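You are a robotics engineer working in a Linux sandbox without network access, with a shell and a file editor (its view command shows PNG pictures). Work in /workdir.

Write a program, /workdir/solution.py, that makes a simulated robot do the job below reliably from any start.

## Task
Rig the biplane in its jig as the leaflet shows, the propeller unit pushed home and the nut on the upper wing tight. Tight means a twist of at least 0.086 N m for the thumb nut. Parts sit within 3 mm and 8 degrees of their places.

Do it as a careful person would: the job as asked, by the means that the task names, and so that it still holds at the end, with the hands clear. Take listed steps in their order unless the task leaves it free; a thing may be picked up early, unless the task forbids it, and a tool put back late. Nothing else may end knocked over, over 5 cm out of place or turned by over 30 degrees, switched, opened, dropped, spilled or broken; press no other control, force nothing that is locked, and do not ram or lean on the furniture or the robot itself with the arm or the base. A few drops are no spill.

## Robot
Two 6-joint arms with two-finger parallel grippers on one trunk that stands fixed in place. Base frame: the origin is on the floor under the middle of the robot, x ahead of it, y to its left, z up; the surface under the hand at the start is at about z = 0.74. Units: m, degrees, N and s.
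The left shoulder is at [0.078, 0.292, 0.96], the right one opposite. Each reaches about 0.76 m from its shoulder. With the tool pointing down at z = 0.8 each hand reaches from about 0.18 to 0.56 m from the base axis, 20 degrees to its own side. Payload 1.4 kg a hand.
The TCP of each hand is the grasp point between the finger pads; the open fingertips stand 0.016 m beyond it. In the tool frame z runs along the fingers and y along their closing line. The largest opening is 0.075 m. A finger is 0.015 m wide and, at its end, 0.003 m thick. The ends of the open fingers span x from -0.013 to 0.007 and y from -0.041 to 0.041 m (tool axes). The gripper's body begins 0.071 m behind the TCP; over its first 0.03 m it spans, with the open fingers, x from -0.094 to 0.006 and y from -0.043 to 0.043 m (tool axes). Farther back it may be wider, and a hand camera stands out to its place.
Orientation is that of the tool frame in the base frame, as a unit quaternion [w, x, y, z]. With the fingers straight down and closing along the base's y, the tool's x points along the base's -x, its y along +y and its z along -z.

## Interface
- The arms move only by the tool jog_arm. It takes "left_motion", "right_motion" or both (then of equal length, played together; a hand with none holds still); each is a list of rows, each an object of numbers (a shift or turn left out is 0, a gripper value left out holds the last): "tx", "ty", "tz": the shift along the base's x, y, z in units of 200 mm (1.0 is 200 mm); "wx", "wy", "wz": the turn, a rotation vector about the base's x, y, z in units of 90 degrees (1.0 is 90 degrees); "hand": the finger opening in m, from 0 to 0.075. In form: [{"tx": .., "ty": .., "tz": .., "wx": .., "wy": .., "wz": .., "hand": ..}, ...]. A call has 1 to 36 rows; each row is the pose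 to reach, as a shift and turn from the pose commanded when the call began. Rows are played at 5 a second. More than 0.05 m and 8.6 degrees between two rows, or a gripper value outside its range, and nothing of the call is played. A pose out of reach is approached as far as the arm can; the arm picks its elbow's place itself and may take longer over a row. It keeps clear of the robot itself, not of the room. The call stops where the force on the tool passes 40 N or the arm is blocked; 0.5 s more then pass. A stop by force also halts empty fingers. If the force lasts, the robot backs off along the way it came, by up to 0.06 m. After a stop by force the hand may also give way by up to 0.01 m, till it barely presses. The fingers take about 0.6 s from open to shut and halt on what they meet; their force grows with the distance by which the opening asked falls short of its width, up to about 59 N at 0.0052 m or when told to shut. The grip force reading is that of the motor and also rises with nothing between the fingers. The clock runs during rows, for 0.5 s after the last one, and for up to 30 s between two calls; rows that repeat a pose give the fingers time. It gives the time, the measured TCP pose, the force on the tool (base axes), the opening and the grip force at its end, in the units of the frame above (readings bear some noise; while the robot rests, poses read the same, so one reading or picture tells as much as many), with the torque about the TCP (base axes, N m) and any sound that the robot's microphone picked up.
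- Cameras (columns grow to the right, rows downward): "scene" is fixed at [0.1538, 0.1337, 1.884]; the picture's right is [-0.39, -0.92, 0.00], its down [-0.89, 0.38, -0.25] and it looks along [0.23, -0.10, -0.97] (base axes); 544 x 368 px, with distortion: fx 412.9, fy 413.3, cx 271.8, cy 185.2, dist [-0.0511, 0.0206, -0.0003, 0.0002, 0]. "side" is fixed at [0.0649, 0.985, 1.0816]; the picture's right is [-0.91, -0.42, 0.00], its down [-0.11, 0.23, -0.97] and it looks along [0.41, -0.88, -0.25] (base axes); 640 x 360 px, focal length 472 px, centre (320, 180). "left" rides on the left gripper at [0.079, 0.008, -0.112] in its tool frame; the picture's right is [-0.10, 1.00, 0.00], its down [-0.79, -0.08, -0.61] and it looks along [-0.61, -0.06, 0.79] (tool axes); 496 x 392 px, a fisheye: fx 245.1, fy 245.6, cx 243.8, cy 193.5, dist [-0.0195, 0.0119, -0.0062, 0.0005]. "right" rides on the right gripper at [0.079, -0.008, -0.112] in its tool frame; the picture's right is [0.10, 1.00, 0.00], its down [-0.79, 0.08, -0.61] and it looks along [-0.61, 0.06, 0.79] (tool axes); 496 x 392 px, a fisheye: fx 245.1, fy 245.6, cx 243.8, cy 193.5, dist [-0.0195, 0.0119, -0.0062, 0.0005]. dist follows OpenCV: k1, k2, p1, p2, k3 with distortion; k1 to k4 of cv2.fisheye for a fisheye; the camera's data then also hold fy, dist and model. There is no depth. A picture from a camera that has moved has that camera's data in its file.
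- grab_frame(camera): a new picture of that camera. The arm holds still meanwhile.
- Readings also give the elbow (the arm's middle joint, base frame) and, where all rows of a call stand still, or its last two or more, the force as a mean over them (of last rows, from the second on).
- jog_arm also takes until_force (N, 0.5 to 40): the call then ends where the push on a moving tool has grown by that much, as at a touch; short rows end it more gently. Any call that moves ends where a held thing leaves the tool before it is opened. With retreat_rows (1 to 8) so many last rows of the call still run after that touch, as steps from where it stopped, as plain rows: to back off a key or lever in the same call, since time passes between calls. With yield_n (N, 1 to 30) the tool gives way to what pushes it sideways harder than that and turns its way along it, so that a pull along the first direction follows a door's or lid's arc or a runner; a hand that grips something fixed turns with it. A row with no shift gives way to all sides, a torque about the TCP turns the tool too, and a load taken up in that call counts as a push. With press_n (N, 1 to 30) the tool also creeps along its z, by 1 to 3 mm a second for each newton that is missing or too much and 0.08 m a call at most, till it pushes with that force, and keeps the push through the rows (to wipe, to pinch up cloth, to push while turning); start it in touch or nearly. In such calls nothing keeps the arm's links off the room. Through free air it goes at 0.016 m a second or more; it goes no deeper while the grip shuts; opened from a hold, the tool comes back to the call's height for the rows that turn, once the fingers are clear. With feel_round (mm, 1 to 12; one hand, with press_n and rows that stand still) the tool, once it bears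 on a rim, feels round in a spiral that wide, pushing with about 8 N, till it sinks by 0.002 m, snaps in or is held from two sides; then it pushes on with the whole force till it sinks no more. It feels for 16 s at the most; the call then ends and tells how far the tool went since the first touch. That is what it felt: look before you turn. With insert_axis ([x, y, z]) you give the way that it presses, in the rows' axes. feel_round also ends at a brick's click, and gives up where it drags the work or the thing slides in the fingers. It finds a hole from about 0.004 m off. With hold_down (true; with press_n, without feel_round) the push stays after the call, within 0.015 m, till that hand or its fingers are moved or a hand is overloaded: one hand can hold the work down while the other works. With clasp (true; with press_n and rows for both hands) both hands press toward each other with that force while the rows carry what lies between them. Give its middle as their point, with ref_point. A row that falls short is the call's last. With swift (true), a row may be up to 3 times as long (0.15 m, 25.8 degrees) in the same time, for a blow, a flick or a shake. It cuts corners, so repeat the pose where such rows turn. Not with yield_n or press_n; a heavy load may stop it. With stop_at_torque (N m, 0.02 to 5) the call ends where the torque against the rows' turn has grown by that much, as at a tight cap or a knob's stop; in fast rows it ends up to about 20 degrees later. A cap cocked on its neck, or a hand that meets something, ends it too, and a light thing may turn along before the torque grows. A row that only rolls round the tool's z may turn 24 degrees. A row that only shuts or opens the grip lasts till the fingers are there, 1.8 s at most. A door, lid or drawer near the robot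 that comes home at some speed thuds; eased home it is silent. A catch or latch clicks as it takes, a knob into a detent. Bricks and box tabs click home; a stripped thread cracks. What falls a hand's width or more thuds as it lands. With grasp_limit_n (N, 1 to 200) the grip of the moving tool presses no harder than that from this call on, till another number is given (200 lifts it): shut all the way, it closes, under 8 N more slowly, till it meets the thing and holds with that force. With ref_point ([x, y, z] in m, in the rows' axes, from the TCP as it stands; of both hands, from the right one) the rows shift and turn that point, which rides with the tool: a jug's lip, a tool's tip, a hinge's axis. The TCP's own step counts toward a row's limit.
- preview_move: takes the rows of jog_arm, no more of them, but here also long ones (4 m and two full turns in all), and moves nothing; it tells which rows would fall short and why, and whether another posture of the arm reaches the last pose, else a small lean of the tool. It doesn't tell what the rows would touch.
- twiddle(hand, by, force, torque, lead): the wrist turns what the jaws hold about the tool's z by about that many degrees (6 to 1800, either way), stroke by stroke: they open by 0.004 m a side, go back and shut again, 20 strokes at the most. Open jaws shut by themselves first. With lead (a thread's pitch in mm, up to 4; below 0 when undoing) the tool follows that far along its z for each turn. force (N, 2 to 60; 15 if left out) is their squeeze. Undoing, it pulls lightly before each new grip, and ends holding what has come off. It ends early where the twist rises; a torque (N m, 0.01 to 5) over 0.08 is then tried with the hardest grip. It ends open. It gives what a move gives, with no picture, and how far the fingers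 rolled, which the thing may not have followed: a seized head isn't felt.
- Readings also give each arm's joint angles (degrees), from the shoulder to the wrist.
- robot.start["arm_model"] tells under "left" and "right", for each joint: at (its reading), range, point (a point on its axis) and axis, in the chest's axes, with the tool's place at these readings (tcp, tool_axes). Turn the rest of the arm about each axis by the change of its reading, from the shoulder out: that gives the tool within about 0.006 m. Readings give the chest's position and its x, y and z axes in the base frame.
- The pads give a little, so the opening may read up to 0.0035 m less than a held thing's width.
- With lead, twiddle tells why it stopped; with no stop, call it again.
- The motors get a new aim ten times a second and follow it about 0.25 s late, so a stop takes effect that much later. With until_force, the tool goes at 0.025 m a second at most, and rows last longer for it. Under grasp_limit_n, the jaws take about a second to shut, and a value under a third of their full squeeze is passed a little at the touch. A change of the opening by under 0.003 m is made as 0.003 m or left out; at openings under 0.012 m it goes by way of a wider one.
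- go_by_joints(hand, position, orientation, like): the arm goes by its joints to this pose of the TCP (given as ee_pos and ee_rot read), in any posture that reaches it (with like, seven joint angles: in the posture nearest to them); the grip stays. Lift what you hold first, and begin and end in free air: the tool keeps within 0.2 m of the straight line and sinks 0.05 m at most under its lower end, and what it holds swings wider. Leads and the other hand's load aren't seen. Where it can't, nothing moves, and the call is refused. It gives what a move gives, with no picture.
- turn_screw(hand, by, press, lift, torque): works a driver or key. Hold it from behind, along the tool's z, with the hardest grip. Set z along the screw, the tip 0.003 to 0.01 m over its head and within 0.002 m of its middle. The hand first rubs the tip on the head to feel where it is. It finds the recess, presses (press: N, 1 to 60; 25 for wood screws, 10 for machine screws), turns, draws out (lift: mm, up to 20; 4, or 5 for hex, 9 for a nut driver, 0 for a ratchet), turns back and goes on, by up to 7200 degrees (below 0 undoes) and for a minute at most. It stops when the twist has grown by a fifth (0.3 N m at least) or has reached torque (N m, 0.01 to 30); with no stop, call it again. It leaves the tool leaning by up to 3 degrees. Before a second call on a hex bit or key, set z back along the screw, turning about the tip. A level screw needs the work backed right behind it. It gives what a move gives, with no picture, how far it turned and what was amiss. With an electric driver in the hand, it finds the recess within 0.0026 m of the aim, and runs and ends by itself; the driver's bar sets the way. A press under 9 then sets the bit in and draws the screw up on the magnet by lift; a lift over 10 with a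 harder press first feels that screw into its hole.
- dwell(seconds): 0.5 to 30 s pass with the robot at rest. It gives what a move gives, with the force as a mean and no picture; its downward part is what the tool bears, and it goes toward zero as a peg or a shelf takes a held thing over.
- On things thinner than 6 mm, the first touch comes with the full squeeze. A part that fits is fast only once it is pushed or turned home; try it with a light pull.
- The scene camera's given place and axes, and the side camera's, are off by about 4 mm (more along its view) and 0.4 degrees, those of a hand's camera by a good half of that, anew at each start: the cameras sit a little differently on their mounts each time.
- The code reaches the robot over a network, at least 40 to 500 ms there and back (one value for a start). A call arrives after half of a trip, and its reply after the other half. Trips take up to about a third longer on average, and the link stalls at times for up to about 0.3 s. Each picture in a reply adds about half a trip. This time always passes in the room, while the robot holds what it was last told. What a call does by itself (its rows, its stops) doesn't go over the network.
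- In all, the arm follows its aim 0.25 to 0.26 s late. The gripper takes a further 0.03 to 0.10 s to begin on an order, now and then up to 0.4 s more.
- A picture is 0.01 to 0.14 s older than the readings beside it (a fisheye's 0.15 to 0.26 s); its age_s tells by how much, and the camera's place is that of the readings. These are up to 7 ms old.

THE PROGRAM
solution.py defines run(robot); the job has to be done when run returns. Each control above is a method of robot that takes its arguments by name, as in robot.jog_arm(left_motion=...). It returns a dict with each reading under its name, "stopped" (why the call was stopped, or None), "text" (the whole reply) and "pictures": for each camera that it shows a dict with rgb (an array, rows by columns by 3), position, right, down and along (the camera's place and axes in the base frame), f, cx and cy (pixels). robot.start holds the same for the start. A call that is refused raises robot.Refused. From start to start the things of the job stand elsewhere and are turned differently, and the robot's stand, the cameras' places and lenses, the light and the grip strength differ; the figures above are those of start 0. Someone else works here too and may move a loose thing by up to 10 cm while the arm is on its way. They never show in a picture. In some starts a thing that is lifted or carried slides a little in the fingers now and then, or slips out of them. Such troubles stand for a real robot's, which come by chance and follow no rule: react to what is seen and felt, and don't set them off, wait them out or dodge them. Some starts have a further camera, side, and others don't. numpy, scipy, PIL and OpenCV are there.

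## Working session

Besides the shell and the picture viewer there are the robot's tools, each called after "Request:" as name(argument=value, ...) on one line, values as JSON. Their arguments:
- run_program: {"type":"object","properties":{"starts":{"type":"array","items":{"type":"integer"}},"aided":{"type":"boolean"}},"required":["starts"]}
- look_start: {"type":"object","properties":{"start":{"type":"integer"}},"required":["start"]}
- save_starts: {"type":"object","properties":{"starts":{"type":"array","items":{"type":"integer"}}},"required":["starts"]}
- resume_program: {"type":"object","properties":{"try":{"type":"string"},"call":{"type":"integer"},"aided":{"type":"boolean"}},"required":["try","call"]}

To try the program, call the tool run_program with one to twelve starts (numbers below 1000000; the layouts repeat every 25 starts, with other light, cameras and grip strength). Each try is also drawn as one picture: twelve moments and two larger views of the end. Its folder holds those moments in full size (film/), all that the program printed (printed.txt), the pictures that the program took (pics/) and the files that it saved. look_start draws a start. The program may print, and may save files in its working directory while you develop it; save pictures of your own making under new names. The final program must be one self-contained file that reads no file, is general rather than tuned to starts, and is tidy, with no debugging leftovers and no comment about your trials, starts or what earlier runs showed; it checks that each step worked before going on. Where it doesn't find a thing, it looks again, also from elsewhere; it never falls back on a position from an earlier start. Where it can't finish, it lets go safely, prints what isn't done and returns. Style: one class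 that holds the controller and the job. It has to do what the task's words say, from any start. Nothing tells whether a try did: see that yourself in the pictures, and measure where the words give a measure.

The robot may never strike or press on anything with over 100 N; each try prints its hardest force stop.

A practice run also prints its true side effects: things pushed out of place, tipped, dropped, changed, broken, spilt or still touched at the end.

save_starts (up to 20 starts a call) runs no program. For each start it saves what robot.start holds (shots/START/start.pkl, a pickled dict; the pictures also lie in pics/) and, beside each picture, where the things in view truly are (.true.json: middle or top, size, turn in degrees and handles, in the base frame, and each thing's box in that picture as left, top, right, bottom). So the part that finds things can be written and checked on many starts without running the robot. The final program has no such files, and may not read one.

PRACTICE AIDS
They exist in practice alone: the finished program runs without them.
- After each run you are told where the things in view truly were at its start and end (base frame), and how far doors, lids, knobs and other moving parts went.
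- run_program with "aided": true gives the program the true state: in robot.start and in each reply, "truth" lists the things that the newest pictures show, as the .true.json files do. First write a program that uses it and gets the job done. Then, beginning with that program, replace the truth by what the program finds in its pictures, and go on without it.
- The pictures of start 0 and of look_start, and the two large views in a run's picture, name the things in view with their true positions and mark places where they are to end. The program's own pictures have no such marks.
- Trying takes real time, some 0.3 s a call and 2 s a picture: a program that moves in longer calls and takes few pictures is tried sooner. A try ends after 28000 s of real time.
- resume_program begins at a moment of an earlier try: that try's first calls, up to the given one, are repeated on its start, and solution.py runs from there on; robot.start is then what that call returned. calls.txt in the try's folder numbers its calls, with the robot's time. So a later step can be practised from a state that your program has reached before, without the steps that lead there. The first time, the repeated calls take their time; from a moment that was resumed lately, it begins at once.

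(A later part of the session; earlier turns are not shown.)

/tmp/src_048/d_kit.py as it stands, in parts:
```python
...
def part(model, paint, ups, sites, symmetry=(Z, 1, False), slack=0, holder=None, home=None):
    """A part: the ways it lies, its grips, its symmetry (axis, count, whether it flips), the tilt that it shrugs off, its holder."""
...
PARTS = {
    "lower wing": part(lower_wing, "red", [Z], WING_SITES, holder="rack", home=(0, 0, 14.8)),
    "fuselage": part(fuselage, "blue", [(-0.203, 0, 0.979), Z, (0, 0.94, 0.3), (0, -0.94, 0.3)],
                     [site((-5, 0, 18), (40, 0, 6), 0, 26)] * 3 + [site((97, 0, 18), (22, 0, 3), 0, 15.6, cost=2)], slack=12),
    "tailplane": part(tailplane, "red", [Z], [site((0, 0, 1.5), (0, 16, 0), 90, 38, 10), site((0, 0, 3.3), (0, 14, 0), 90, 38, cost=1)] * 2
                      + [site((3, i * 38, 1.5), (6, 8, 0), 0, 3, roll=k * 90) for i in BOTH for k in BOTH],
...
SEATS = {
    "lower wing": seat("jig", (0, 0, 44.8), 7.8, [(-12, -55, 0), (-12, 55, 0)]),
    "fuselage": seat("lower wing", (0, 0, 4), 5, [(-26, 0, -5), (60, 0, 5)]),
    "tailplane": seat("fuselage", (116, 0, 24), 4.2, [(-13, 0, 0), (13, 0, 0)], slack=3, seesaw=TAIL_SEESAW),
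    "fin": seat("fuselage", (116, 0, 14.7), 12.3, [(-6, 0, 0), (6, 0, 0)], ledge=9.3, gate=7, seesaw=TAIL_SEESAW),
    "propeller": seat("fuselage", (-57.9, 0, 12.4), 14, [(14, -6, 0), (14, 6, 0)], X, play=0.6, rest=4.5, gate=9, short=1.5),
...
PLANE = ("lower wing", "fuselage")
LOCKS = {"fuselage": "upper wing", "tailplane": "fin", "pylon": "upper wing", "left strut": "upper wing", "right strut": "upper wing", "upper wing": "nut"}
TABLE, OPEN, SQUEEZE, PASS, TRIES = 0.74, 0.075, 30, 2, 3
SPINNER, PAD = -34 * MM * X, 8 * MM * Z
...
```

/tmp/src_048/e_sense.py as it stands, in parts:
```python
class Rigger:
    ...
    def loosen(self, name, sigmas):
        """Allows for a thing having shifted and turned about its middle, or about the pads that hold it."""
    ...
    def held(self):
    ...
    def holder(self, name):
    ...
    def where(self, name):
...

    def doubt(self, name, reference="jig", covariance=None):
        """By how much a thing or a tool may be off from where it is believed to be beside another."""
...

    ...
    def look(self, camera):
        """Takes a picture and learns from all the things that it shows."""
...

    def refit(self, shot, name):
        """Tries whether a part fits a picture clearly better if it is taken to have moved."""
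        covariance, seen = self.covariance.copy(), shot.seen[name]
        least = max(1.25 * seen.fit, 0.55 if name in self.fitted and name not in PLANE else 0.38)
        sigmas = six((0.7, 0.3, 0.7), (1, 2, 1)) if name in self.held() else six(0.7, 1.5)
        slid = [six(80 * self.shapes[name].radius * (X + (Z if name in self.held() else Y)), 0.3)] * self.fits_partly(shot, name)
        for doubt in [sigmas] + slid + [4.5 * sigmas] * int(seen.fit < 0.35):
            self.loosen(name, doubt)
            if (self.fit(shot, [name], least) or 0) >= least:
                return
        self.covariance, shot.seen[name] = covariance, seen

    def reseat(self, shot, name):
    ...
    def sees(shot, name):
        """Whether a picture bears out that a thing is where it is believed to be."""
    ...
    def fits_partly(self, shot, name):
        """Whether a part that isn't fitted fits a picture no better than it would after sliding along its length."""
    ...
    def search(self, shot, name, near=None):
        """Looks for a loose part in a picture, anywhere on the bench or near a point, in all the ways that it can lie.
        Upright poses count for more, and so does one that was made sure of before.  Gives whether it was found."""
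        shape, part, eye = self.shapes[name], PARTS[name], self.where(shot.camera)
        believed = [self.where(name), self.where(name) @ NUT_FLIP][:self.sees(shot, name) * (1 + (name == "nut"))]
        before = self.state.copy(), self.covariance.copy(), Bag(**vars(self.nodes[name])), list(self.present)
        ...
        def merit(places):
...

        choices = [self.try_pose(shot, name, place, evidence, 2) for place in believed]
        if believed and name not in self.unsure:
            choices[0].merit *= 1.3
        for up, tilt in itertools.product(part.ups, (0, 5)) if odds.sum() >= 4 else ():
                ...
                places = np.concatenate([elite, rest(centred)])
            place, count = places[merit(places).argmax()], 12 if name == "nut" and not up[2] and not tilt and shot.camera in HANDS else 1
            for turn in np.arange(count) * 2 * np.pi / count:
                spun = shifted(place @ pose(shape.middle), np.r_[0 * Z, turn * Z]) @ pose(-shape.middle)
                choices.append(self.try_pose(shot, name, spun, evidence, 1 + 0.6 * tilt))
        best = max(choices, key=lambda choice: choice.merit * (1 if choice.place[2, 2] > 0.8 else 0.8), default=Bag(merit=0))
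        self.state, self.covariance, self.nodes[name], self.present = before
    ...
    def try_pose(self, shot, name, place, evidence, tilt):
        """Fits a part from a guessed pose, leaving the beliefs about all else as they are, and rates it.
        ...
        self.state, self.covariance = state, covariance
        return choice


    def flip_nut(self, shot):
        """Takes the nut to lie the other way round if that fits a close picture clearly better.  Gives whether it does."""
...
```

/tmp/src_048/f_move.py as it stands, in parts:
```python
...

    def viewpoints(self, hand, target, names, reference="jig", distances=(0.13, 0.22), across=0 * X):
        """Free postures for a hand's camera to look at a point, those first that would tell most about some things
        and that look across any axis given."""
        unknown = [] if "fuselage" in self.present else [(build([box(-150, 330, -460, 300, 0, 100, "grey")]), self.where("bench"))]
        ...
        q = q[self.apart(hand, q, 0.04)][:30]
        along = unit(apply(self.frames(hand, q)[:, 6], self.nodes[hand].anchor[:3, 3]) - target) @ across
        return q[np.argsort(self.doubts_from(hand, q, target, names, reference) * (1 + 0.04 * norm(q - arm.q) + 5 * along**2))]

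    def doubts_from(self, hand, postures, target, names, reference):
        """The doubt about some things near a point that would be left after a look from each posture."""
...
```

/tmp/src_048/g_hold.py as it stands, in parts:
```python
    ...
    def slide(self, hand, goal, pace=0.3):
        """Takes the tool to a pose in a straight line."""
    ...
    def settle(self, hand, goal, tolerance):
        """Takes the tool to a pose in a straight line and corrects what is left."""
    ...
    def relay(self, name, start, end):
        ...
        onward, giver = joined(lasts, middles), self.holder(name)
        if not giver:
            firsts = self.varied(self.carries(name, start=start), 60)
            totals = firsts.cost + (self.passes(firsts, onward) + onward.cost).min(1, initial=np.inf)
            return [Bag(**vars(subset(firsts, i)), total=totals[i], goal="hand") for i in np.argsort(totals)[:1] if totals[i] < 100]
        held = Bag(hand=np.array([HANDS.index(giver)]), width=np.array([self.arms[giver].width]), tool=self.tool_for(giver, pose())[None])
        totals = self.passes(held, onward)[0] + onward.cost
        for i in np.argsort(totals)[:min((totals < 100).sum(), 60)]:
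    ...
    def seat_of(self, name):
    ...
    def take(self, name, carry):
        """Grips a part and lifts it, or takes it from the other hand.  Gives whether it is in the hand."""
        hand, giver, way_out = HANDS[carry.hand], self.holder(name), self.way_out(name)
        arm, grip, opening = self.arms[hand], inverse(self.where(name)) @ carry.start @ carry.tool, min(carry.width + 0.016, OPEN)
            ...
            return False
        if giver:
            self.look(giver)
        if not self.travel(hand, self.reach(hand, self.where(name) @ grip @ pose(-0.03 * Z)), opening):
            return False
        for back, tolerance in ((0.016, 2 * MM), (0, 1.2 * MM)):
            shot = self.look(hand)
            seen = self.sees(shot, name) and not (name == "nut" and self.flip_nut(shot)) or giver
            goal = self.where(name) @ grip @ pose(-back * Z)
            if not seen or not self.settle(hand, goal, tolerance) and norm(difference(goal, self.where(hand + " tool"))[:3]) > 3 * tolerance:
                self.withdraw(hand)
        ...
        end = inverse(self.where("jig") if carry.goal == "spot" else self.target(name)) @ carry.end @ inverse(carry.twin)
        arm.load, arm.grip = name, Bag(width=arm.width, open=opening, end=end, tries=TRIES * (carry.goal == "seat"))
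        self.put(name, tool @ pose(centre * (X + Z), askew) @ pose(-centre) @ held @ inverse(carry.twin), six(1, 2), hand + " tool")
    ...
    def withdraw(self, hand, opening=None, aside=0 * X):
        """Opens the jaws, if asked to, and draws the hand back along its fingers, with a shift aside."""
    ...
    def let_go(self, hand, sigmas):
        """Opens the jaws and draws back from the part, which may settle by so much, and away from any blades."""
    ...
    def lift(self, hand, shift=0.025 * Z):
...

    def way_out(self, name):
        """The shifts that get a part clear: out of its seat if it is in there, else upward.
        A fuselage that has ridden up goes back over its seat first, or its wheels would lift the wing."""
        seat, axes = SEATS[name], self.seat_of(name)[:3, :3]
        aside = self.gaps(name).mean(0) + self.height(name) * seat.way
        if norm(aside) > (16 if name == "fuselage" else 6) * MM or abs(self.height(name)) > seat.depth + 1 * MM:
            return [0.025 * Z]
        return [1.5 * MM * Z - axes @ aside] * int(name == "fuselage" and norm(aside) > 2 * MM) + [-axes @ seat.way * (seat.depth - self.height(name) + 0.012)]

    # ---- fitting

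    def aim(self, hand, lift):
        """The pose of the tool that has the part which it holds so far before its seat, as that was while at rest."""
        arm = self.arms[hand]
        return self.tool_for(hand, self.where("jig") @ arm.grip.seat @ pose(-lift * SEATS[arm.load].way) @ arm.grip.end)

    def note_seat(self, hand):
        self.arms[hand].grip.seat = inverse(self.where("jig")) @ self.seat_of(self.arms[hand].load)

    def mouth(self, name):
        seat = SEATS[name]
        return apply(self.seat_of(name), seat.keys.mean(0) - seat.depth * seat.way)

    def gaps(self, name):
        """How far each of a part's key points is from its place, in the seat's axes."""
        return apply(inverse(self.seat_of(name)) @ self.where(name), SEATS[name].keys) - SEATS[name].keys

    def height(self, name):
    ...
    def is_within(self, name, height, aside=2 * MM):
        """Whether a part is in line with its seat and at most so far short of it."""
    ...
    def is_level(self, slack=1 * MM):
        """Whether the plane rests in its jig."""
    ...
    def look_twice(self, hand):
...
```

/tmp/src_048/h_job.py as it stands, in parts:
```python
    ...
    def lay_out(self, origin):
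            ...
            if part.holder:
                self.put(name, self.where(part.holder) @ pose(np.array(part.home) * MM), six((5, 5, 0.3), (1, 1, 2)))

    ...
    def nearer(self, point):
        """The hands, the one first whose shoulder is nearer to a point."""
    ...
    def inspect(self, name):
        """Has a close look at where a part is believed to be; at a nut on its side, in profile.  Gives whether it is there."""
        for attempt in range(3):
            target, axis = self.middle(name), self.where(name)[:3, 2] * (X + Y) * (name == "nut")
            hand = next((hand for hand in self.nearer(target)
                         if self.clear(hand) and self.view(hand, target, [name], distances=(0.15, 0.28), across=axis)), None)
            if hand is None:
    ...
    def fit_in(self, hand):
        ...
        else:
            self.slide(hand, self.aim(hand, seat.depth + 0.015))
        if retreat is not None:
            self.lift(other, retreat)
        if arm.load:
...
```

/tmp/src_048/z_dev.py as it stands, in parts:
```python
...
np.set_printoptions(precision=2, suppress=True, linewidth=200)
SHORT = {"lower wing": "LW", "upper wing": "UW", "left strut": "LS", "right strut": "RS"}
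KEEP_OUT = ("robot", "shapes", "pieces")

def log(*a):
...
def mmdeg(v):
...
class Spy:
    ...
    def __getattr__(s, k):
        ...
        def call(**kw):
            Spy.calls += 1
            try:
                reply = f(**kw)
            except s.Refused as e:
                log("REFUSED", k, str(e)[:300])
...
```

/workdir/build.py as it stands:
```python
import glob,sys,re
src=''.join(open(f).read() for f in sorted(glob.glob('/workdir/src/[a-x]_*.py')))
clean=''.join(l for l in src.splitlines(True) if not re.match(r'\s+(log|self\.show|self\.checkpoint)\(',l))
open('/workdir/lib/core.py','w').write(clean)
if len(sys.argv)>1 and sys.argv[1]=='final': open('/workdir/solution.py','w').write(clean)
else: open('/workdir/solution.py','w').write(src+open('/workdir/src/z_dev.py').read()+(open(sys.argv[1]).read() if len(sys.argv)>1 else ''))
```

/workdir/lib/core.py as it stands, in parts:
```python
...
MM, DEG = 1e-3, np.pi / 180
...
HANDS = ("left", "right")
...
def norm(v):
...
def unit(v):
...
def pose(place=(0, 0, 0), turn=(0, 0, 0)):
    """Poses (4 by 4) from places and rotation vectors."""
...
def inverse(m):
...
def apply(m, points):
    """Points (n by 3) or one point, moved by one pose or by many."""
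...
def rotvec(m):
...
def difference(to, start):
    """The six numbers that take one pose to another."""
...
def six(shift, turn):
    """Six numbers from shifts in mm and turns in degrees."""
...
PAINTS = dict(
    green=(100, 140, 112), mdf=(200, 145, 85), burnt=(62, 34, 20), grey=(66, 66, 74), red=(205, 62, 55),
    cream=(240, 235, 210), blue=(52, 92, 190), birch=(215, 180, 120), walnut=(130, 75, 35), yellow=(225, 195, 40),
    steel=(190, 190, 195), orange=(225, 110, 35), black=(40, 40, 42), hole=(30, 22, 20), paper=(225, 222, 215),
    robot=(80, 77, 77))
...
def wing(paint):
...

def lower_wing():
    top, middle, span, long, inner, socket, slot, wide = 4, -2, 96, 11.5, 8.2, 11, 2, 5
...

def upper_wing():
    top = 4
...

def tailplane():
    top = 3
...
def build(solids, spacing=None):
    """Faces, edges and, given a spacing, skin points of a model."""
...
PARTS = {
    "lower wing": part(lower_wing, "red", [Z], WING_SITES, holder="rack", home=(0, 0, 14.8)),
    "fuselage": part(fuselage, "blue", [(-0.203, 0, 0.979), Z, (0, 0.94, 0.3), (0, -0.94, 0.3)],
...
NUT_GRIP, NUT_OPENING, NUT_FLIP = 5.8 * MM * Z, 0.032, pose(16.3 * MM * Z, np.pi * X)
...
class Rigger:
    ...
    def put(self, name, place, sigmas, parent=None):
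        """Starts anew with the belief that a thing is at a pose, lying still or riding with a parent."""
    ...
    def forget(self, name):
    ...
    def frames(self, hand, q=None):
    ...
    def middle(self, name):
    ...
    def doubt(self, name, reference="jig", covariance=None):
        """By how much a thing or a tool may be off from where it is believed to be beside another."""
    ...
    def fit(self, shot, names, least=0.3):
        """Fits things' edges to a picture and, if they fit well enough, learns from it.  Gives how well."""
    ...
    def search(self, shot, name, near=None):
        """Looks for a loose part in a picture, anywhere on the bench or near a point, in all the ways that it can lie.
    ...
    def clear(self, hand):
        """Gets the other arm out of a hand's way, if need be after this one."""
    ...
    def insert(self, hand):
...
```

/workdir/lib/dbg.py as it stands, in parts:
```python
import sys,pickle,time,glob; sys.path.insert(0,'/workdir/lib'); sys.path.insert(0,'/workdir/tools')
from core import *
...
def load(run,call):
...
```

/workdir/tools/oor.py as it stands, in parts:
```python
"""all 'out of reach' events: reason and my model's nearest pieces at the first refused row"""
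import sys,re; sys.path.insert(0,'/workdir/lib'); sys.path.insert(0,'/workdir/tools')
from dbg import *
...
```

View /workdir/v/a.png

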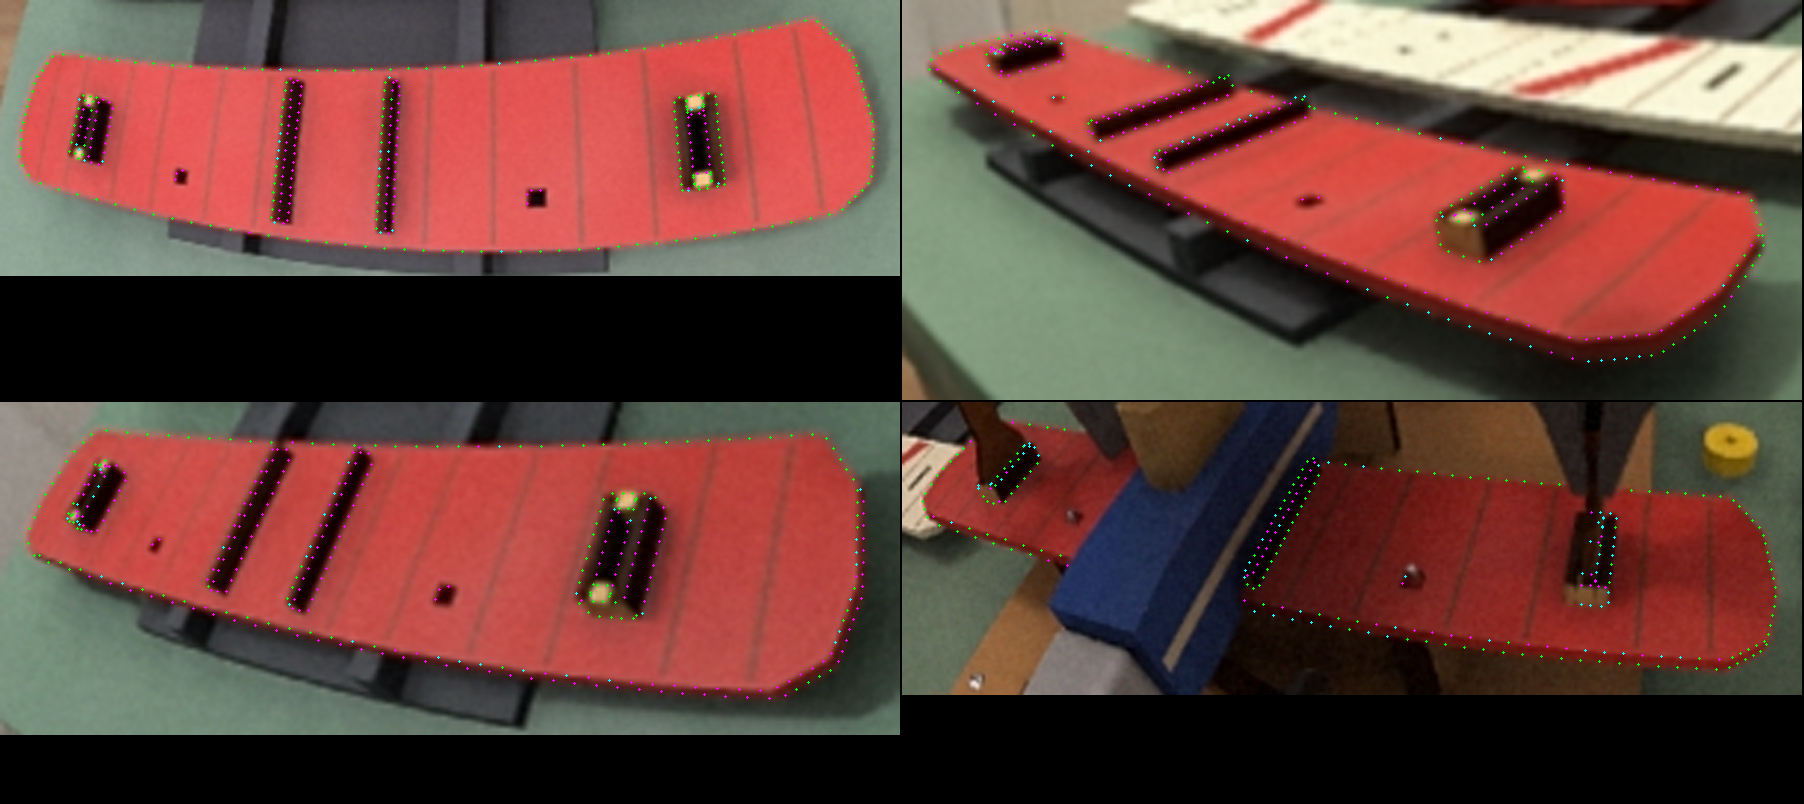

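```bash
cd /workdir; export OMP_NUM_THREADS=1 OPENBLAS_NUM_THREADS=1; nproc; cat > /tmp/w4.py <<'E'
import sys; sys.path.insert(0,'/workdir/lib')
from dbg import *
import core, re
rng=np.random.default_rng(0); items=[]
for f in sorted(glob.glob('/workdir/runs/048_*/log.txt')):
    run=f.split('/')[3]
    if run[-3:] in('614',): continue
    c=[int(l[1:l.index(']')]) for l in open(f) if '] look ' in l and (m:=re.search(r' LW (\d+)/',l)) and int(m.group(1))>60 and int(l[1:l.index(']')])<600]
    items+=[(run,x) for x in list(rng.choice(c[:25],5))+list(rng.choice(c[25:],4))]
base=core.lower_wing
def variant(paint,red):
    PAINTS['soot']=paint; PAINTS['red']=red
    src=open('/workdir/lib/core.py').read(); s=src[src.index('def lower_wing'):src.index('def upper_wing')].replace('"burnt"','"soot"')
    ns=dict(vars(core)); exec(s,ns); return build(ns['lower_wing'](),5)
data=[load(*it) for it in items]
for paint,red in (((62,34,20),(205,62,55)),((45,24,15),(205,62,55)),((32,16,10),(205,62,55)),((40,14,9),(205,62,55)),((22,11,8),(205,62,55)),((32,16,10),(205,72,65)),((32,22,18),(205,62,55))):
    shape=variant(paint,red); out=[]
    for r,shot in data:
        r.shapes=dict(r.shapes,**{'lower wing':shape}); st,cv=r.state.copy(),r.covariance.copy()
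        r.fit(shot,['lower wing'],0); out.append((shot.seen['lower wing'].fit,shot.seen['lower wing'].count)); r.state,r.covariance=st,cv
    out=np.array(out); early=np.arange(len(out))%9<5
    print(paint,red,'early',np.percentile(out[early,0],[5,25,50,75]),'late',np.percentile(out[~early,0],[5,25,50,75]),out[:,1].mean().round(),flush=True)
E
time python3 /tmp/w4.py; sed -n '/^def cast/,/^def subset/p' src/c_vision.py
```

```text
1
(62, 34, 20) (205, 62, 55) early [0.41 0.48 0.51 0.56] late [0.45 0.51 0.55 0.58] 127.0
(45, 24, 15) (205, 62, 55) early [0.41 0.48 0.51 0.55] late [0.44 0.5  0.54 0.57] 126.0
(32, 16, 10) (205, 62, 55) early [0.4  0.47 0.52 0.55] late [0.44 0.49 0.52 0.55] 125.0
(40, 14, 9) (205, 62, 55) early [0.41 0.51 0.55 0.58] late [0.45 0.51 0.54 0.58] 125.0
(22, 11, 8) (205, 62, 55) early [0.38 0.43 0.49 0.52] late [0.42 0.46 0.49 0.52] 124.0
(32, 16, 10) (205, 72, 65) early [0.41 0.48 0.52 0.55] late [0.46 0.5  0.54 0.57] 125.0
(32, 22, 18) (205, 62, 55) early [0.37 0.41 0.46 0.49] late [0.41 0.45 0.49 0.52] 125.0
def cast(bodies, eye, rays):
    """What each ray of a camera meets first among bodies (shape, pose)."""
    n = len(rays)
    hit = Bag(body=np.full(n, -1), face=np.zeros(n, int), depth=np.full(n, 9.0), colour=np.full((n, 3), np.nan), normal=np.zeros((n, 3)))
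    back = inverse(eye)
    middles = apply(back, [apply(place, shape.middle) for shape, place in bodies])
    for i, near in enumerate(cones(middles, np.array([shape.radius for shape, _ in bodies]), rays)):
        if not near.any():
            continue
        (shape, place), near = bodies[i], np.flatnonzero(near)
        own = inverse(place) @ eye
        ways, gaps = rays[near] @ own[:3, :3].T, shape.offsets - shape.normals @ own[:3, 3]
        maybe = cones(shape.centres - own[:3, 3], shape.radii, ways)
        for s in np.flatnonzero(maybe.any(1)):
            faces, k = shape.solids[s].faces, near[maybe[s]]
            slope = shape.normals[faces] @ ways[maybe[s]].T + 1e-12
            depth = gaps[faces, None] / slope
            entry = np.where(slope < 0, depth, -9)
            face, entry = entry.argmax(0), entry.max(0)
            nearer = (entry < np.where(slope >= 0, depth, 9).min(0)) & (entry > 0) & (entry < hit.depth[k])
            k = k[nearer]
            hit.depth[k], hit.face[k], hit.body[k] = entry[nearer], faces.start + face[nearer], i
    for i in np.unique(hit.body[hit.body >= 0]):
        (shape, place), k = bodies[i], hit.body == i
        hit.normal[k] = shape.normals[hit.face[k]] @ place[:3, :3].T
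        hit.colour[k] = shape.colours[hit.face[k]] * (0.68 + 0.32 * hit.normal[k, 2:])
    return hit


def subset(bag, keep):
real	0m42.410s
user	0m41.824s
sys	0m0.212s
```

```bash
cd /workdir; sed -n 120,182p src/z_dev.py; cat > /tmp/e1.py <<'E'
import sys; sys.path.insert(0,'/workdir/tools')
from ed import *
cut('e_sense.py','    def refit(self, shot, name):','        for doubt in [sigmas]','''    def refit(self, shot, name):
        """Tries whether a part fits a picture clearly better if it is taken to have moved.
        A glimpse of a held part misleads: from its own hand it counts for nothing, and in its seat for little."""
        covariance, seen, radius = self.covariance.copy(), shot.seen[name], self.shapes[name].radius
        glimpse = name in self.held() and seen.count < min(900 * radius, 28)
        if glimpse and shot.camera == self.holder(name):
            return
        least = max(1.25 * seen.fit, 0.55 if name in self.fitted and name not in PLANE else 0.38)
        sigmas = six((0.7, 0.3, 0.7), (1, 2, 1)) if name in self.held() else six(0.7, 1.5)
        slid = [six(80 * radius * (X + (Z if name in self.held() else Y)), 0.3)] * self.fits_partly(shot, name)
        far = [] if glimpse and self.is_within(name, SEATS[name].depth - 1 * MM) else slid + [4.5 * sigmas] * int(seen.fit < 0.35)
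''')
sub('e_sense.py','for doubt in [sigmas] + slid + [4.5 * sigmas] * int(seen.fit < 0.35):','for doubt in [sigmas] + far:')
sub('e_sense.py','''        Upright poses count for more, and so does one that was made sure of before.  Gives whether it was found."""''',
'''        Upright poses count for more, unless back to front in a holder, and so does one that was made sure of before.
        Gives whether it was found."""''')
sub('e_sense.py','[:self.sees(shot, name) * (1 + (name == "nut"))]','[:(name in self.present) * (1 + (name == "nut"))]')
sub('e_sense.py','''        choices = [self.try_pose(shot, name, place, evidence, 2) for place in believed]
        if believed and name not in self.unsure:
''','''        def odds_of(place):
            return 0.8 if place[2, 2] < 0.8 else 0.6 if part.holder and place[:3, 0] @ self.where("jig")[:3, 0] < 0 else 1

        sure = believed and self.sees(shot, name) and name not in self.unsure
        choices = [self.try_pose(shot, name, place, evidence, 2) for place in believed]
        if sure:
''')
sub('e_sense.py','''            place, count = places[merit(places).argmax()], 12 if name == "nut" and not up[2] and not tilt and shot.camera in HANDS else 1
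''','''            place, rolling = places[merit(places).argmax()], name == "nut" and not up[2] and not tilt and shot.camera in HANDS
            count = 12 if rolling else 2 if part.holder else 1
''')
sub('e_sense.py','choice.merit * (1 if choice.place[2, 2] > 0.8 else 0.8)','choice.merit * odds_of(choice.place)')
sub('e_sense.py','''        return choice


    def flip_nut''','''        return choice

    def flip_nut''')
sub('g_hold.py','hand, giver, way_out = HANDS[carry.hand], self.holder(name), self.way_out(name)','hand, giver = HANDS[carry.hand], self.holder(name)')
sub('g_hold.py','''            seen = self.sees(shot, name) and not (name == "nut" and self.flip_nut(shot)) or giver
''','''            hidden = name not in shot.seen or shot.seen[name].count < 8
            there = giver or hidden or self.sees(shot, name) and not (name == "nut" and self.flip_nut(shot))
''')
sub('g_hold.py','if not seen or not self.settle(hand, goal, tolerance)','if not there or not self.settle(hand, goal, tolerance)')
sub('g_hold.py','''        if giver:
            self.withdraw(giver, self.arms[giver].grip.open)
            self.look(giver)
        else:
            for shift in way_out:
                self.lift(hand, shift)
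        self.look(hand)
        return True
''','''        if not giver:
            return self.draw_out(hand)
        self.withdraw(giver, self.arms[giver].grip.open)
        self.look_twice(giver)
        return True
''')
sub('g_hold.py','tries=TRIES * (carry.goal == "seat"))','tries=(3 if PARTS[name].holder else 2) * (carry.goal == "seat"))')
sub('d_kit.py','TABLE, OPEN, SQUEEZE, PASS, TRIES = 0.74, 0.075, 30, 2, 3','TABLE, OPEN, SQUEEZE, PASS = 0.74, 0.075, 30, 2')
cut('g_hold.py','    def way_out(self, name):','    # ---- fitting','''    def way_out(self, name):
        """The shifts that get a part clear: bit by bit out of its seat if it is in there, else upward.
        A fuselage that has ridden up goes back over its seat first, or its wheels would lift the wing."""
        seat, axes = SEATS[name], self.seat_of(name)[:3, :3]
        aside, outward = self.gaps(name).mean(0) + self.height(name) * seat.way, -axes @ seat.way
        if norm(aside) > (16 if name == "fuselage" else 6) * MM or abs(self.height(name)) > seat.depth + 1 * MM:
            return [0.025 * Z]
        back = [1.5 * MM * Z - axes @ aside] * int(name == "fuselage" and norm(aside) > 2 * MM)
        return back + [0.005 * outward] * int(np.ceil((seat.depth - self.height(name)) / 0.005)) + [0.01 * outward]

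    def draw_out(self, hand):
        """Takes the part in a hand clear.  If it sticks and the plane comes along, puts it back and lets go.  Gives whether it is clear."""
        name, start = self.arms[hand].load, self.where(hand + " tool")
        mouth, shifts = self.mouth(name), self.way_out(name)
        for shift, total in zip(shifts, np.cumsum(shifts, 0)):
            self.slide(hand, pose(total) @ start)
            if len(shifts) > 1 and PLANE[0] in self.fitted:
                self.loosen(PLANE[0], six(0.5, 0.7))
            self.look(hand)
            log("drawn", name, total / MM, "mouth", (self.mouth(name) - mouth) / MM, "level", self.is_level(1.5 * MM))
            if not self.is_level(1.5 * MM) and (self.mouth(name) - mouth) @ unit(shift) > 2.5 * MM:
                self.slide(hand, start)
                self.let_go(hand, six(1, 1.5))
                return False
        return True

''')
sub('h_job.py','''        else:
            self.slide(hand, self.aim(hand, seat.depth + 0.015))
        if retreat''','''        elif self.height(name) > seat.depth - 1 * MM or self.draw_out(hand):
            self.slide(hand, self.aim(hand, seat.depth + 0.015))
        if retreat''')
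E
python3 /tmp/e1.py && python3 build.py && grep -n "TRIES\|way_out" src/*.py; sed -n '/def seat_of/,/def /p' src/*.py | head -20
```

```text
        log("take", name, done, "width %.1f" % (self.arms[hand].width / MM), "force", self.robot.last[hand + "_finger_force"],
            "off plan", mmdeg(difference(self.where(name) @ carry.twin @ carry.tool, self.where(hand + " tool"))))
        return done

    def inspect(self, name):
        found = super().inspect(name)
        log("inspect", name, found, *((self.relative(name), "doubt %.1f" % (self.doubt(name) / MM)) if found else ()))
        return found

    def put_down(self, hand):
        name = self.arms[hand].load
        done = super().put_down(hand)
        log("put_down", name, done, self.relative(name))
        return done

    def set_aside(self, hand):
        log("set_aside", self.arms[hand].load)
        return super().set_aside(hand)

    def relative(self, name, reference="jig"):
        m = inverse(self.where(reference)) @ self.where(name)
        return np.r_[m[:3, 3] / MM, ypr(m)]

    def checkpoint(self, label):
        os.makedirs("marks", exist_ok=True)
        pickle.dump(self.memory(), open("marks/%04d.pkl" % Spy.calls, "wb"))
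        log("MARK", label, "clock", self.robot.last.get("clock"), "cpu %.0f" % time.process_time(), time.strftime("%H:%M:%S"))


def make(robot, cls):
    robot = Spy(robot)
    if os.path.exists("/workdir/resume.txt"):
        folder, call = open("/workdir/resume.txt").read().split()
        Spy.calls = int(call)
        robot.start = pickle.load(open("/workdir/runs/%s/start.pkl" % folder, "rb"))
        pickle.dump(robot.start, open("start.pkl", "wb"))
        r = cls(robot)
        vars(r).update(pickle.load(open("/workdir/runs/%s/marks/%04d.pkl" % (folder, int(call)), "rb")))
        return r, True
    pickle.dump(robot.start, open("start.pkl", "wb"))
    return cls(robot), False


def single_thread():
    import ctypes
    cv2.setNumThreads(1)
        lib = ctypes.CDLL(path)
        for name in ("openblas_set_num_threads", "openblas_set_num_threads64_", "scipy_openblas_set_num_threads64_", "scipy_openblas_set_num_threads"):
            if hasattr(lib, name):
                getattr(lib, name)(1)


def run(robot):
    single_thread()
    r, resumed = make(robot, globals().get("Trial", Dev))
    try:
        r.work() if not hasattr(r, "trial") else r.trial(resumed)
    except Exception:
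        log(traceback.format_exc())
        print(traceback.format_exc()[-100:])
    r.checkpoint("end")
src/g_hold.py:491:    def way_out(self, name):
src/g_hold.py:504:        mouth, shifts = self.mouth(name), self.way_out(name)
    def seat_of(self, name):
        on = SEATS[name].on
        return (self.where(on) if on in self.fitted + ["jig"] or name in self.fitted else self.seat_of(on)) @ pose(SEATS[name].at)

    def target(self, name):
```

```bash
cd /workdir; export OMP_NUM_THREADS=1 OPENBLAS_NUM_THREADS=1; cat > /tmp/e2.py <<'E'
import sys; sys.path.insert(0,'/workdir/tools')
from ed import *
sub('f_move.py','distances=(0.13, 0.22), across=0 * X):','distances=(0.13, 0.22), across=0 * X, rise=-1):')
sub('f_move.py','''        and that look across any axis given."""''','''        and that look across any axis given and from no lower than some rise."""''')
cut('f_move.py','        along = unit(apply(self.frames(hand, q)[:, 6]','    def doubts_from','''        sights = unit(apply(self.frames(hand, q)[:, 6], self.nodes[hand].anchor[:3, 3]) - target)
        drawbacks = 0.04 * norm(q - arm.q) + 5 * (sights @ across)**2 + 8 * np.maximum(rise - sights[:, 2], 0)
        return q[np.argsort(self.doubts_from(hand, q, target, names, reference) * (1 + drawbacks))]

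''')
sub('h_job.py','''        """Has a close look at where a part is believed to be; at a nut on its side, in profile.  Gives whether it is there."""
        for attempt''','''        """Has a close look at where a part is believed to be: at a sheet from above, at a nut on its side in profile.
        Gives whether it is there."""
        rise = 0.3 if PARTS[name].holder and name not in self.fitted else -1
        for attempt''')
sub('h_job.py','distances=(0.15, 0.28), across=axis)','distances=(0.15, 0.28), across=axis, rise=rise)')
sub('z_dev.py','''            Spy.calls += 1
''','''            Spy.calls += 1
            if time.time() - T0 > 72 * 60:
                raise TimeoutError("dev cap")
''')
sub('z_dev.py','KEEP_OUT = (','T0 = time.time()\nKEEP_OUT = (')
E
python3 /tmp/e2.py && python3 build.py && cat > /tmp/w5.py <<'E'
import sys; sys.path.insert(0,'/workdir/lib')
from dbg import *
r0,_=load('048_start614',18); home=inverse(r0.where('rack'))@r0.where('lower wing')
for c in (29,32):
  for seed in range(3):
    for keep in (1,0):
        r,shot=load('048_start614',c); r.rng=np.random.default_rng(seed)
        r.put('lower wing',r.where('rack')@home,six(.4,.3)); r.fit(shot,['lower wing'],0.4); f=shot.seen['lower wing'].fit; near=r.middle('lower wing')
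        if not keep: r.forget('lower wing')
        ok=r.search(shot,'lower wing',near); m=inverse(r.where('rack'))@r.where('lower wing'); print(c,keep,'%.2f'%f,ok,m[:3,3]/MM,rotvec(m)/DEG,flush=True)
for name in ('lower wing','upper wing','tailplane','fin','left strut'):
    r,shot=load('048_start614',3); was=r.where(name); r.forget(name); ok=r.search(shot,name); print('scene',name,ok,mmdeg(difference(r.where(name),was)))
r,shot=load('048_start614',25)
for name in ('lower wing','upper wing','fin'):
  for rise in (-1,.3):
    hand=r.nearer(r.middle(name))[0]; q=r.viewpoints(hand,r.middle(name),[name],distances=(.15,.28),rise=rise)
    print(name,rise,unit(apply(r.frames(hand,q[:4])[:,6],r.nodes[hand].anchor[:3,3])-r.middle(name))[:,2])
# draw_out smoke test
r,shot=load('048_start613',760)
r.slide=lambda hand,goal,*a: print('slide',mmdeg(difference(goal,r.where(hand+' tool'))))
r.look=lambda h: print('look',r.doubt('lower wing')/MM)
print(r.draw_out('right'))
E
time python3 /tmp/w5.py
```

```text
29 1 0.31 True [-0.28  0.51 15.18] [0.08 0.14 0.12]
29 0 0.31 True [-0.05  0.33 15.14] [0.05 0.03 0.1 ]
29 1 0.31 True [-0.71  1.14 15.4 ] [0.13 0.29 0.28]
29 0 0.31 True [ 9.7   8.23 10.52] [-0.57 -1.38 -0.47]
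29 1 0.31 True [-0.71  1.14 15.4 ] [0.13 0.3  0.27]
29 0 0.31 True [ 2.13 -7.78 14.32] [ 0.08 -0.46  0.11]
32 1 0.43 True [ 0.21  0.21 14.75] [ 0.01 -0.19 -0.03]
32 0 0.43 True [ 0.24  0.21 14.76] [ 0.02 -0.22 -0.03]
32 1 0.43 True [ 0.19  0.22 14.76] [ 0.01 -0.2  -0.03]
32 0 0.43 True [ 0.19  0.21 14.76] [ 0.01 -0.21 -0.03]
32 1 0.43 True [ 0.2   0.2  14.75] [ 0.02 -0.19 -0.02]
32 0 0.43 True [ 0.23  0.2  14.75] [ 0.02 -0.2  -0.03]
scene lower wing True [ 0.05  0.02 -0.09  0.02  0.01 -0.02]
scene upper wing True [ 0.02 -0.03 -0.09  0.01 -0.01  0.02]
scene tailplane True [ 0.05 -0.02 -0.09  0.02  0.01  0.07]
scene fin False [0. 0. 0. 0. 0. 0.]
scene left strut True [-144.52  -82.19   32.61  -11.46 -115.32 -126.88]
lower wing -1 [0.16 0.64 0.52 0.58]
lower wing 0.3 [0.54 0.63 0.48 0.68]
upper wing -1 [0.26 0.28 0.31 0.38]
upper wing 0.3 [0.4  0.34 0.38 0.55]
fin -1 [0.73 0.83 0.89 0.93]
fin 0.3 [0.56 0.65 0.82 0.54]
slide [ 0.01 -0.18  5.    0.    0.    0.  ]
look 2.1167450963334478
slide [ 0.02 -0.55 14.99  0.    0.    0.  ]
look 2.898429117240818
True
real	0m15.767s
user	0m14.401s
sys	0m0.332s
```

```bash
cd /workdir; export OMP_NUM_THREADS=1 OPENBLAS_NUM_THREADS=1; cat > /tmp/e3.py <<'E'
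import sys; sys.path.insert(0,'/workdir/tools')
from ed import *
sub('e_sense.py','''        believed = [self.where(name), self.where(name) @ NUT_FLIP][:(name in self.present) * (1 + (name == "nut"))]
''','''        sure = name in self.present and name not in self.unsure and self.sees(shot, name)
        guesses = [self.where(name), self.where(name) @ NUT_FLIP][:(name in self.present) * (1 + (name == "nut"))]
        guesses += [self.home_of(name)] if part.holder else []
''')
sub('e_sense.py','''        sure = believed and self.sees(shot, name) and name not in self.unsure
        choices = [self.try_pose(shot, name, place, evidence, 2) for place in believed]
''','''        choices = [self.try_pose(shot, name, place, evidence, 2) for place in guesses]
''')
sub('e_sense.py','''    def doubt(self, name, reference''','''    def home_of(self, name):
        """Where a part belongs in its holder."""
        return self.where(PARTS[name].holder) @ pose(np.array(PARTS[name].home) * MM)

    def doubt(self, name, reference''')
sub('h_job.py','self.put(name, self.where(part.holder) @ pose(np.array(part.home) * MM), six','self.put(name, self.home_of(name), six')
E
python3 /tmp/e3.py && python3 build.py && cat > /tmp/w6.py <<'E'
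import sys,warnings; sys.path.insert(0,'/workdir/lib')
from dbg import *
for run,cs in (('048_start614',(3,4,11,20,25,29,71,87)),('048_start623',(556,748,745))):
  for c in cs:
    out=[]
    for name in ('tailplane','fin','right strut'):
        r,shot=load(run,c)
        if name in r.fitted: continue
        was=r.where(name); r.forget(name); ok=r.search(shot,name); out.append((name[:3],bool(ok),round(float(norm(difference(r.where(name),was)[:3]))/MM,1)))
    print(run,c,shot.camera,out,flush=True)
E
time python3 /tmp/w6.py
```

```text
048_start614 3 scene [('tai', True, 0.1), ('fin', True, 0.7), ('rig', True, 0.3)]
048_start614 4 left [('tai', True, 13.5), ('fin', True, 920.8), ('rig', True, 928.2)]
048_start614 11 left [('tai', True, 0.2), ('fin', False, 0.0), ('rig', True, 347.9)]
048_start614 20 right [('tai', False, 0.0), ('fin', True, 0.2), ('rig', True, 0.5)]
048_start614 25 right [('tai', False, 0.0), ('fin', True, 0.8), ('rig', True, 0.9)]
048_start614 29 left [('tai', True, 1.7), ('fin', True, 1214.7), ('rig', True, 771.8)]
048_start614 71 right [('tai', False, 0.0), ('fin', False, 0.0), ('rig', False, 0.0)]
048_start614 87 left [('tai', True, 1.7), ('fin', False, 0.0), ('rig', False, 0.0)]
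048_start623 556 right [('rig', True, 0.9)]
048_start623 748 right []
048_start623 745 right []
real	0m12.046s
user	0m11.454s
sys	0m0.419s
```

```bash
cd /workdir; ls resume.txt 2>&1; python3 build.py && python3 -m py_compile solution.py && python3 tools/lint.py solution.py | head; rm -rf /tmp/src_049; cp -r src /tmp/src_049; df -h /workdir | tail -1
```

```text
ls: cannot access 'resume.txt': No such file or directory
unused local outline in prism
unused local u in ring
unused local v in ring
unused local r in ring
unused local u in oblong
unused local v in oblong
unused local du in oblong
unused local dv in oblong
unused local half in propeller
unused local hub in propeller
/dev/vda        252G   33G   49G  40% /
```

Request:
run_program(starts=[700,701,705,706,708,709,712,713,718,720,721,724])

```text
start 700: the program ran to its end; ended at 4410 s after 1791 calls; force stops 0; side effects: none; picture: runs/049_start700/film.png
truly, at the start (base frame, m): lower wing middle [0.395, 0.42, 0.76], turned -90.0 degrees; upper wing middle [0.477, 0.42, 0.757], turned -90.0 degrees; tailplane middle [0.557, 0.42, 0.756], turned -90.0 degrees; fuselage middle [0.513, 0.014, 0.779], turned 15.0 degrees; wing strut middle [0.537, -0.214, 0.775], turned -90.0 degrees; wing strut middle [0.537, -0.25, 0.775], turned -90.0 degrees; wing pylon middle [0.347, 0.034, 0.751], turned -166.0 degrees; tail fin middle [0.542, -0.286, 0.77], turned -90.0 degrees; propeller unit middle [0.411, -0.25, 0.771], turned -90.0 degrees; thumb nut middle [0.596, -0.044, 0.746], turned 96.0 degrees; mailing box lid flap middle [0.3, -0.431, 0.741], turned to 0.0 degrees (shut 90.0, open 0.0); mailing box lid middle [0.3, -0.523, 0.741], turned to 0.0 degrees (shut 90.0, open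 0.0); mailing box left lid wing middle [0.191, -0.521, 0.741], turned to 0.0 degrees (shut 90.0, open 0.0); mailing box right lid wing middle [0.409, -0.521, 0.741], turned to 0.0 degrees (shut 90.0, open 0.0); mailing box back wall middle [0.3, -0.62, 0.741], turned to -0.0 degrees (shut 90.0, open 0.0); mailing box left back ear middle [0.181, -0.621, 0.741], turned to 0.0 degrees (shut 90.0, open 0.0)
truly, at the end (base frame, m): lower wing middle [0.465, 0.115, 0.79], turned -90.0 degrees; upper wing middle [0.462, 0.116, 0.841], turned -90.0 degrees; tailplane middle [0.581, 0.115, 0.814], turned -91.0 degrees; fuselage middle [0.504, 0.115, 0.802], turned -91.0 degrees; wing strut middle [0.464, 0.211, 0.815], turned -90.0 degrees; wing strut middle [0.464, 0.019, 0.815], turned -90.0 degrees; wing pylon middle [0.462, 0.115, 0.828], turned -91.0 degrees; tail fin middle [0.586, 0.114, 0.829], turned -91.0 degrees; propeller unit middle [0.397, 0.117, 0.8], turned -91.0 degrees; thumb nut middle [0.453, 0.116, 0.849], turned 77.0 degrees; mailing box lid flap middle [0.3, -0.431, 0.741], turned to 0.0 degrees (shut 90.0, open 0.0); mailing box left lid wing middle [0.191, -0.521, 0.741], turned to 0.0 degrees (shut 90.0, open 0.0); mailing box lid middle [0.3, -0.523, 0.741], turned to 0.0 degrees (shut 90.0, open 0.0); mailing box left back ear middle [0.181, -0.621, 0.741], turned to 0.0 degrees (shut 90.0, open 0.0); mailing box right lid wing middle [0.409, -0.521, 0.741], turned to 0.0 degrees (shut 90.0, open 0.0); mailing box back wall middle [0.3, -0.62, 0.741], turned to -0.0 degrees (shut 90.0, open 0.0)
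truly, parts that move: mailing box lid flap turns from 90 (shut) to 0 (open) degrees: 0 at the start, 0 to 0 on the way, 0 at the end; mailing box lid turns from 90 (shut) to 0 (open) degrees: 0 at the start, 0 to 0 on the way, 0 at the end; mailing box left lid wing turns from 90 (shut) to 0 (open) degrees: 0 at the start, 0 to 0 on the way, 0 at the end; mailing box right lid wing turns from 90 (shut) to 0 (open) degrees: 0 at the start, 0 to 0 on the way, 0 at the end; mailing box back wall turns from 90 (shut) to 0 (open) degrees: -0 at the start, -0 to -0 on the way, -0 at the end; mailing box left back ear turns from 90 (shut) to 0 (open) degrees: 0 at the start, 0 to 0 on the way, 0 at the end; mailing box right back ear turns from 90 (shut) to 0 (open) degrees: 0 at the start, 0 to 0 on the way, 0 at the end; pendant lamp rocker turns from -7 (shut) to 7 (open) degrees: 7 at the start, 7 to 7 on the way, 7 at the end

start 701: the program ran to its end; ended at 1978 s after 949 calls; force stops 0; side effects: none; picture: runs/049_start701/film.png
truly, at the start (base frame, m): lower wing middle [0.345, 0.32, 0.76], turned -90.0 degrees; upper wing middle [0.427, 0.32, 0.757], turned -90.0 degrees; tailplane middle [0.507, 0.32, 0.756], turned -90.0 degrees; fuselage middle [0.453, -0.168, 0.778], turned 18.0 degrees; wing strut middle [0.487, -0.314, 0.775], turned -90.0 degrees; wing strut middle [0.487, -0.35, 0.775], turned -90.0 degrees; wing pylon middle [0.313, -0.015, 0.751], turned -170.0 degrees; tail fin middle [0.492, -0.386, 0.77], turned -90.0 degrees; propeller unit middle [0.41, -0.349, 0.756], turned -91.0 degrees; thumb nut middle [0.309, -0.103, 0.746], turned 10.0 degrees; biplane leaflet middle [0.656, -0.033, 0.885], turned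 -91.0 degrees
truly, at the end (base frame, m): lower wing middle [0.415, 0.015, 0.79], turned -90.0 degrees; upper wing middle [0.412, 0.015, 0.841], turned -90.0 degrees; tailplane middle [0.531, 0.015, 0.814], turned -91.0 degrees; fuselage middle [0.454, 0.015, 0.802], turned -90.0 degrees; wing strut middle [0.413, 0.111, 0.815], turned -90.0 degrees; wing strut middle [0.414, -0.081, 0.815], turned -90.0 degrees; wing pylon middle [0.412, 0.016, 0.828], turned 89.0 degrees; tail fin middle [0.536, 0.015, 0.829], turned -90.0 degrees; propeller unit middle [0.347, 0.016, 0.8], turned -90.0 degrees; thumb nut middle [0.403, 0.016, 0.849], turned 121.0 degrees; mailing box lid flap middle [0.25, -0.531, 0.741], turned to 0.0 degrees (shut 90.0, open 0.0); mailing box left lid wing middle [0.141, -0.62, 0.741], turned to 0.0 degrees (shut 90.0, open 0.0); mailing box lid middle [0.25, -0.623, 0.741], turned to 0.0 degrees (shut 90.0, open 0.0); mailing box right lid wing middle [0.359, -0.62, 0.741], turned to 0.0 degrees (shut 90.0, open 0.0); mailing box left back ear middle [0.131, -0.721, 0.741], turned to 0.0 degrees (shut 90.0, open 0.0)
truly, parts that move: mailing box lid flap turns from 90 (shut) to 0 (open) degrees: 0 at the start, 0 to 0 on the way, 0 at the end; mailing box left lid wing turns from 90 (shut) to 0 (open) degrees: 0 at the start, 0 to 0 on the way, 0 at the end; mailing box lid turns from 90 (shut) to 0 (open) degrees: 0 at the start, 0 to 0 on the way, 0 at the end; mailing box right lid wing turns from 90 (shut) to 0 (open) degrees: 0 at the start, 0 to 0 on the way, 0 at the end; mailing box left back ear turns from 90 (shut) to 0 (open) degrees: 0 at the start, 0 to 0 on the way, 0 at the end; mailing box back wall turns from 90 (shut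) to 0 (open) degrees: -0 at the start, -0 to -0 on the way, -0 at the end; pendant lamp rocker turns from -7 (shut) to 7 (open) degrees: 7 at the start, 7 to 7 on the way, 7 at the end; mailing box right back ear turns from 90 (shut) to 0 (open) degrees: 0 at the start, 0 to 0 on the way, 0 at the end

start 705: the program ran to its end; ended at 1935 s after 978 calls; force stops 0; side effects: none; picture: runs/049_start705/film.png
truly, at the start (base frame, m): lower wing middle [0.345, 0.42, 0.76], turned -90.0 degrees; upper wing middle [0.427, 0.42, 0.757], turned -90.0 degrees; tailplane middle [0.507, 0.42, 0.756], turned -90.0 degrees; fuselage middle [0.41, 0.133, 0.778], turned 115.0 degrees; wing strut middle [0.487, -0.214, 0.775], turned -90.0 degrees; wing strut middle [0.487, -0.25, 0.775], turned -90.0 degrees; wing pylon middle [0.564, -0.321, 0.751], turned -32.0 degrees; tail fin middle [0.492, -0.286, 0.77], turned -90.0 degrees; propeller unit middle [0.361, -0.25, 0.771], turned -90.0 degrees; thumb nut middle [0.6, -0.267, 0.746], turned 135.0 degrees; mailing box lid flap middle [0.25, -0.431, 0.741], turned to 0.0 degrees (shut 90.0, open 0.0); mailing box lid middle [0.25, -0.523, 0.741], turned to 0.0 degrees (shut 90.0, open 0.0); mailing box right lid wing middle [0.359, -0.52, 0.741], turned to 0.0 degrees (shut 90.0, open 0.0); mailing box left lid wing middle [0.141, -0.52, 0.741], turned to 0.0 degrees (shut 90.0, open 0.0); mailing box back wall middle [0.25, -0.62, 0.741], turned to -0.0 degrees (shut 90.0, open 0.0); mailing box right back ear middle [0.369, -0.62, 0.741], turned to 0.0 degrees (shut 90.0, open 0.0)
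truly, at the end (base frame, m): lower wing middle [0.415, 0.115, 0.79], turned -90.0 degrees; upper wing middle [0.411, 0.115, 0.841], turned -90.0 degrees; tailplane middle [0.531, 0.114, 0.814], turned -90.0 degrees; fuselage middle [0.454, 0.115, 0.802], turned -90.0 degrees; wing strut middle [0.414, 0.211, 0.815], turned -90.0 degrees; wing strut middle [0.413, 0.019, 0.815], turned -90.0 degrees; wing pylon middle [0.412, 0.116, 0.828], turned 89.0 degrees; tail fin middle [0.535, 0.115, 0.829], turned -90.0 degrees; propeller unit middle [0.346, 0.116, 0.8], turned -91.0 degrees; thumb nut middle [0.402, 0.116, 0.849], turned 88.0 degrees; mailing box lid flap middle [0.25, -0.431, 0.741], turned to 0.0 degrees (shut 90.0, open 0.0); mailing box left lid wing middle [0.141, -0.52, 0.741], turned to 0.0 degrees (shut 90.0, open 0.0); mailing box lid middle [0.25, -0.523, 0.741], turned to 0.0 degrees (shut 90.0, open 0.0); mailing box right lid wing middle [0.359, -0.52, 0.741], turned to 0.0 degrees (shut 90.0, open 0.0); mailing box left back ear middle [0.131, -0.621, 0.741], turned to 0.0 degrees (shut 90.0, open 0.0); mailing box back wall middle [0.25, -0.62, 0.741], turned to -0.0 degrees (shut 90.0, open 0.0)
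truly, parts that move: mailing box lid flap turns from 90 (shut) to 0 (open) degrees: 0 at the start, 0 to 0 on the way, 0 at the end; mailing box lid turns from 90 (shut) to 0 (open) degrees: 0 at the start, 0 to 0 on the way, 0 at the end; mailing box right lid wing turns from 90 (shut) to 0 (open) degrees: 0 at the start, 0 to 0 on the way, 0 at the end; mailing box left lid wing turns from 90 (shut) to 0 (open) degrees: 0 at the start, 0 to 0 on the way, 0 at the end; mailing box back wall turns from 90 (shut) to 0 (open) degrees: -0 at the start, -0 to -0 on the way, -0 at the end; mailing box right back ear turns from 90 (shut) to 0 (open) degrees: 0 at the start, 0 to 0 on the way, 0 at the end; mailing box left back ear turns from 90 (shut) to 0 (open) degrees: 0 at the start, 0 to 0 on the way, 0 at the end; pendant lamp rocker turns from -7 (shut) to 7 (open) degrees: 7 at the start, 7 to 7 on the way, 7 at the end

start 706: the program ran to its end; ended at 2110 s after 940 calls; force stops 0; side effects: none; picture: runs/049_start706/film.png
truly, at the start (base frame, m): lower wing middle [0.406, 0.32, 0.76], turned -90.0 degrees; upper wing middle [0.477, 0.32, 0.757], turned -90.0 degrees; tailplane middle [0.557, 0.32, 0.756], turned -90.0 degrees; fuselage middle [0.578, -0.179, 0.775], turned -157.0 degrees; wing strut middle [0.537, -0.314, 0.775], turned -90.0 degrees; wing strut middle [0.537, -0.35, 0.775], turned -90.0 degrees; wing pylon middle [0.337, -0.266, 0.751], turned -85.0 degrees; tail fin middle [0.542, -0.386, 0.77], turned -90.0 degrees; propeller unit middle [0.411, -0.35, 0.771], turned -90.0 degrees; thumb nut middle [0.694, -0.286, 0.746], turned -67.0 degrees
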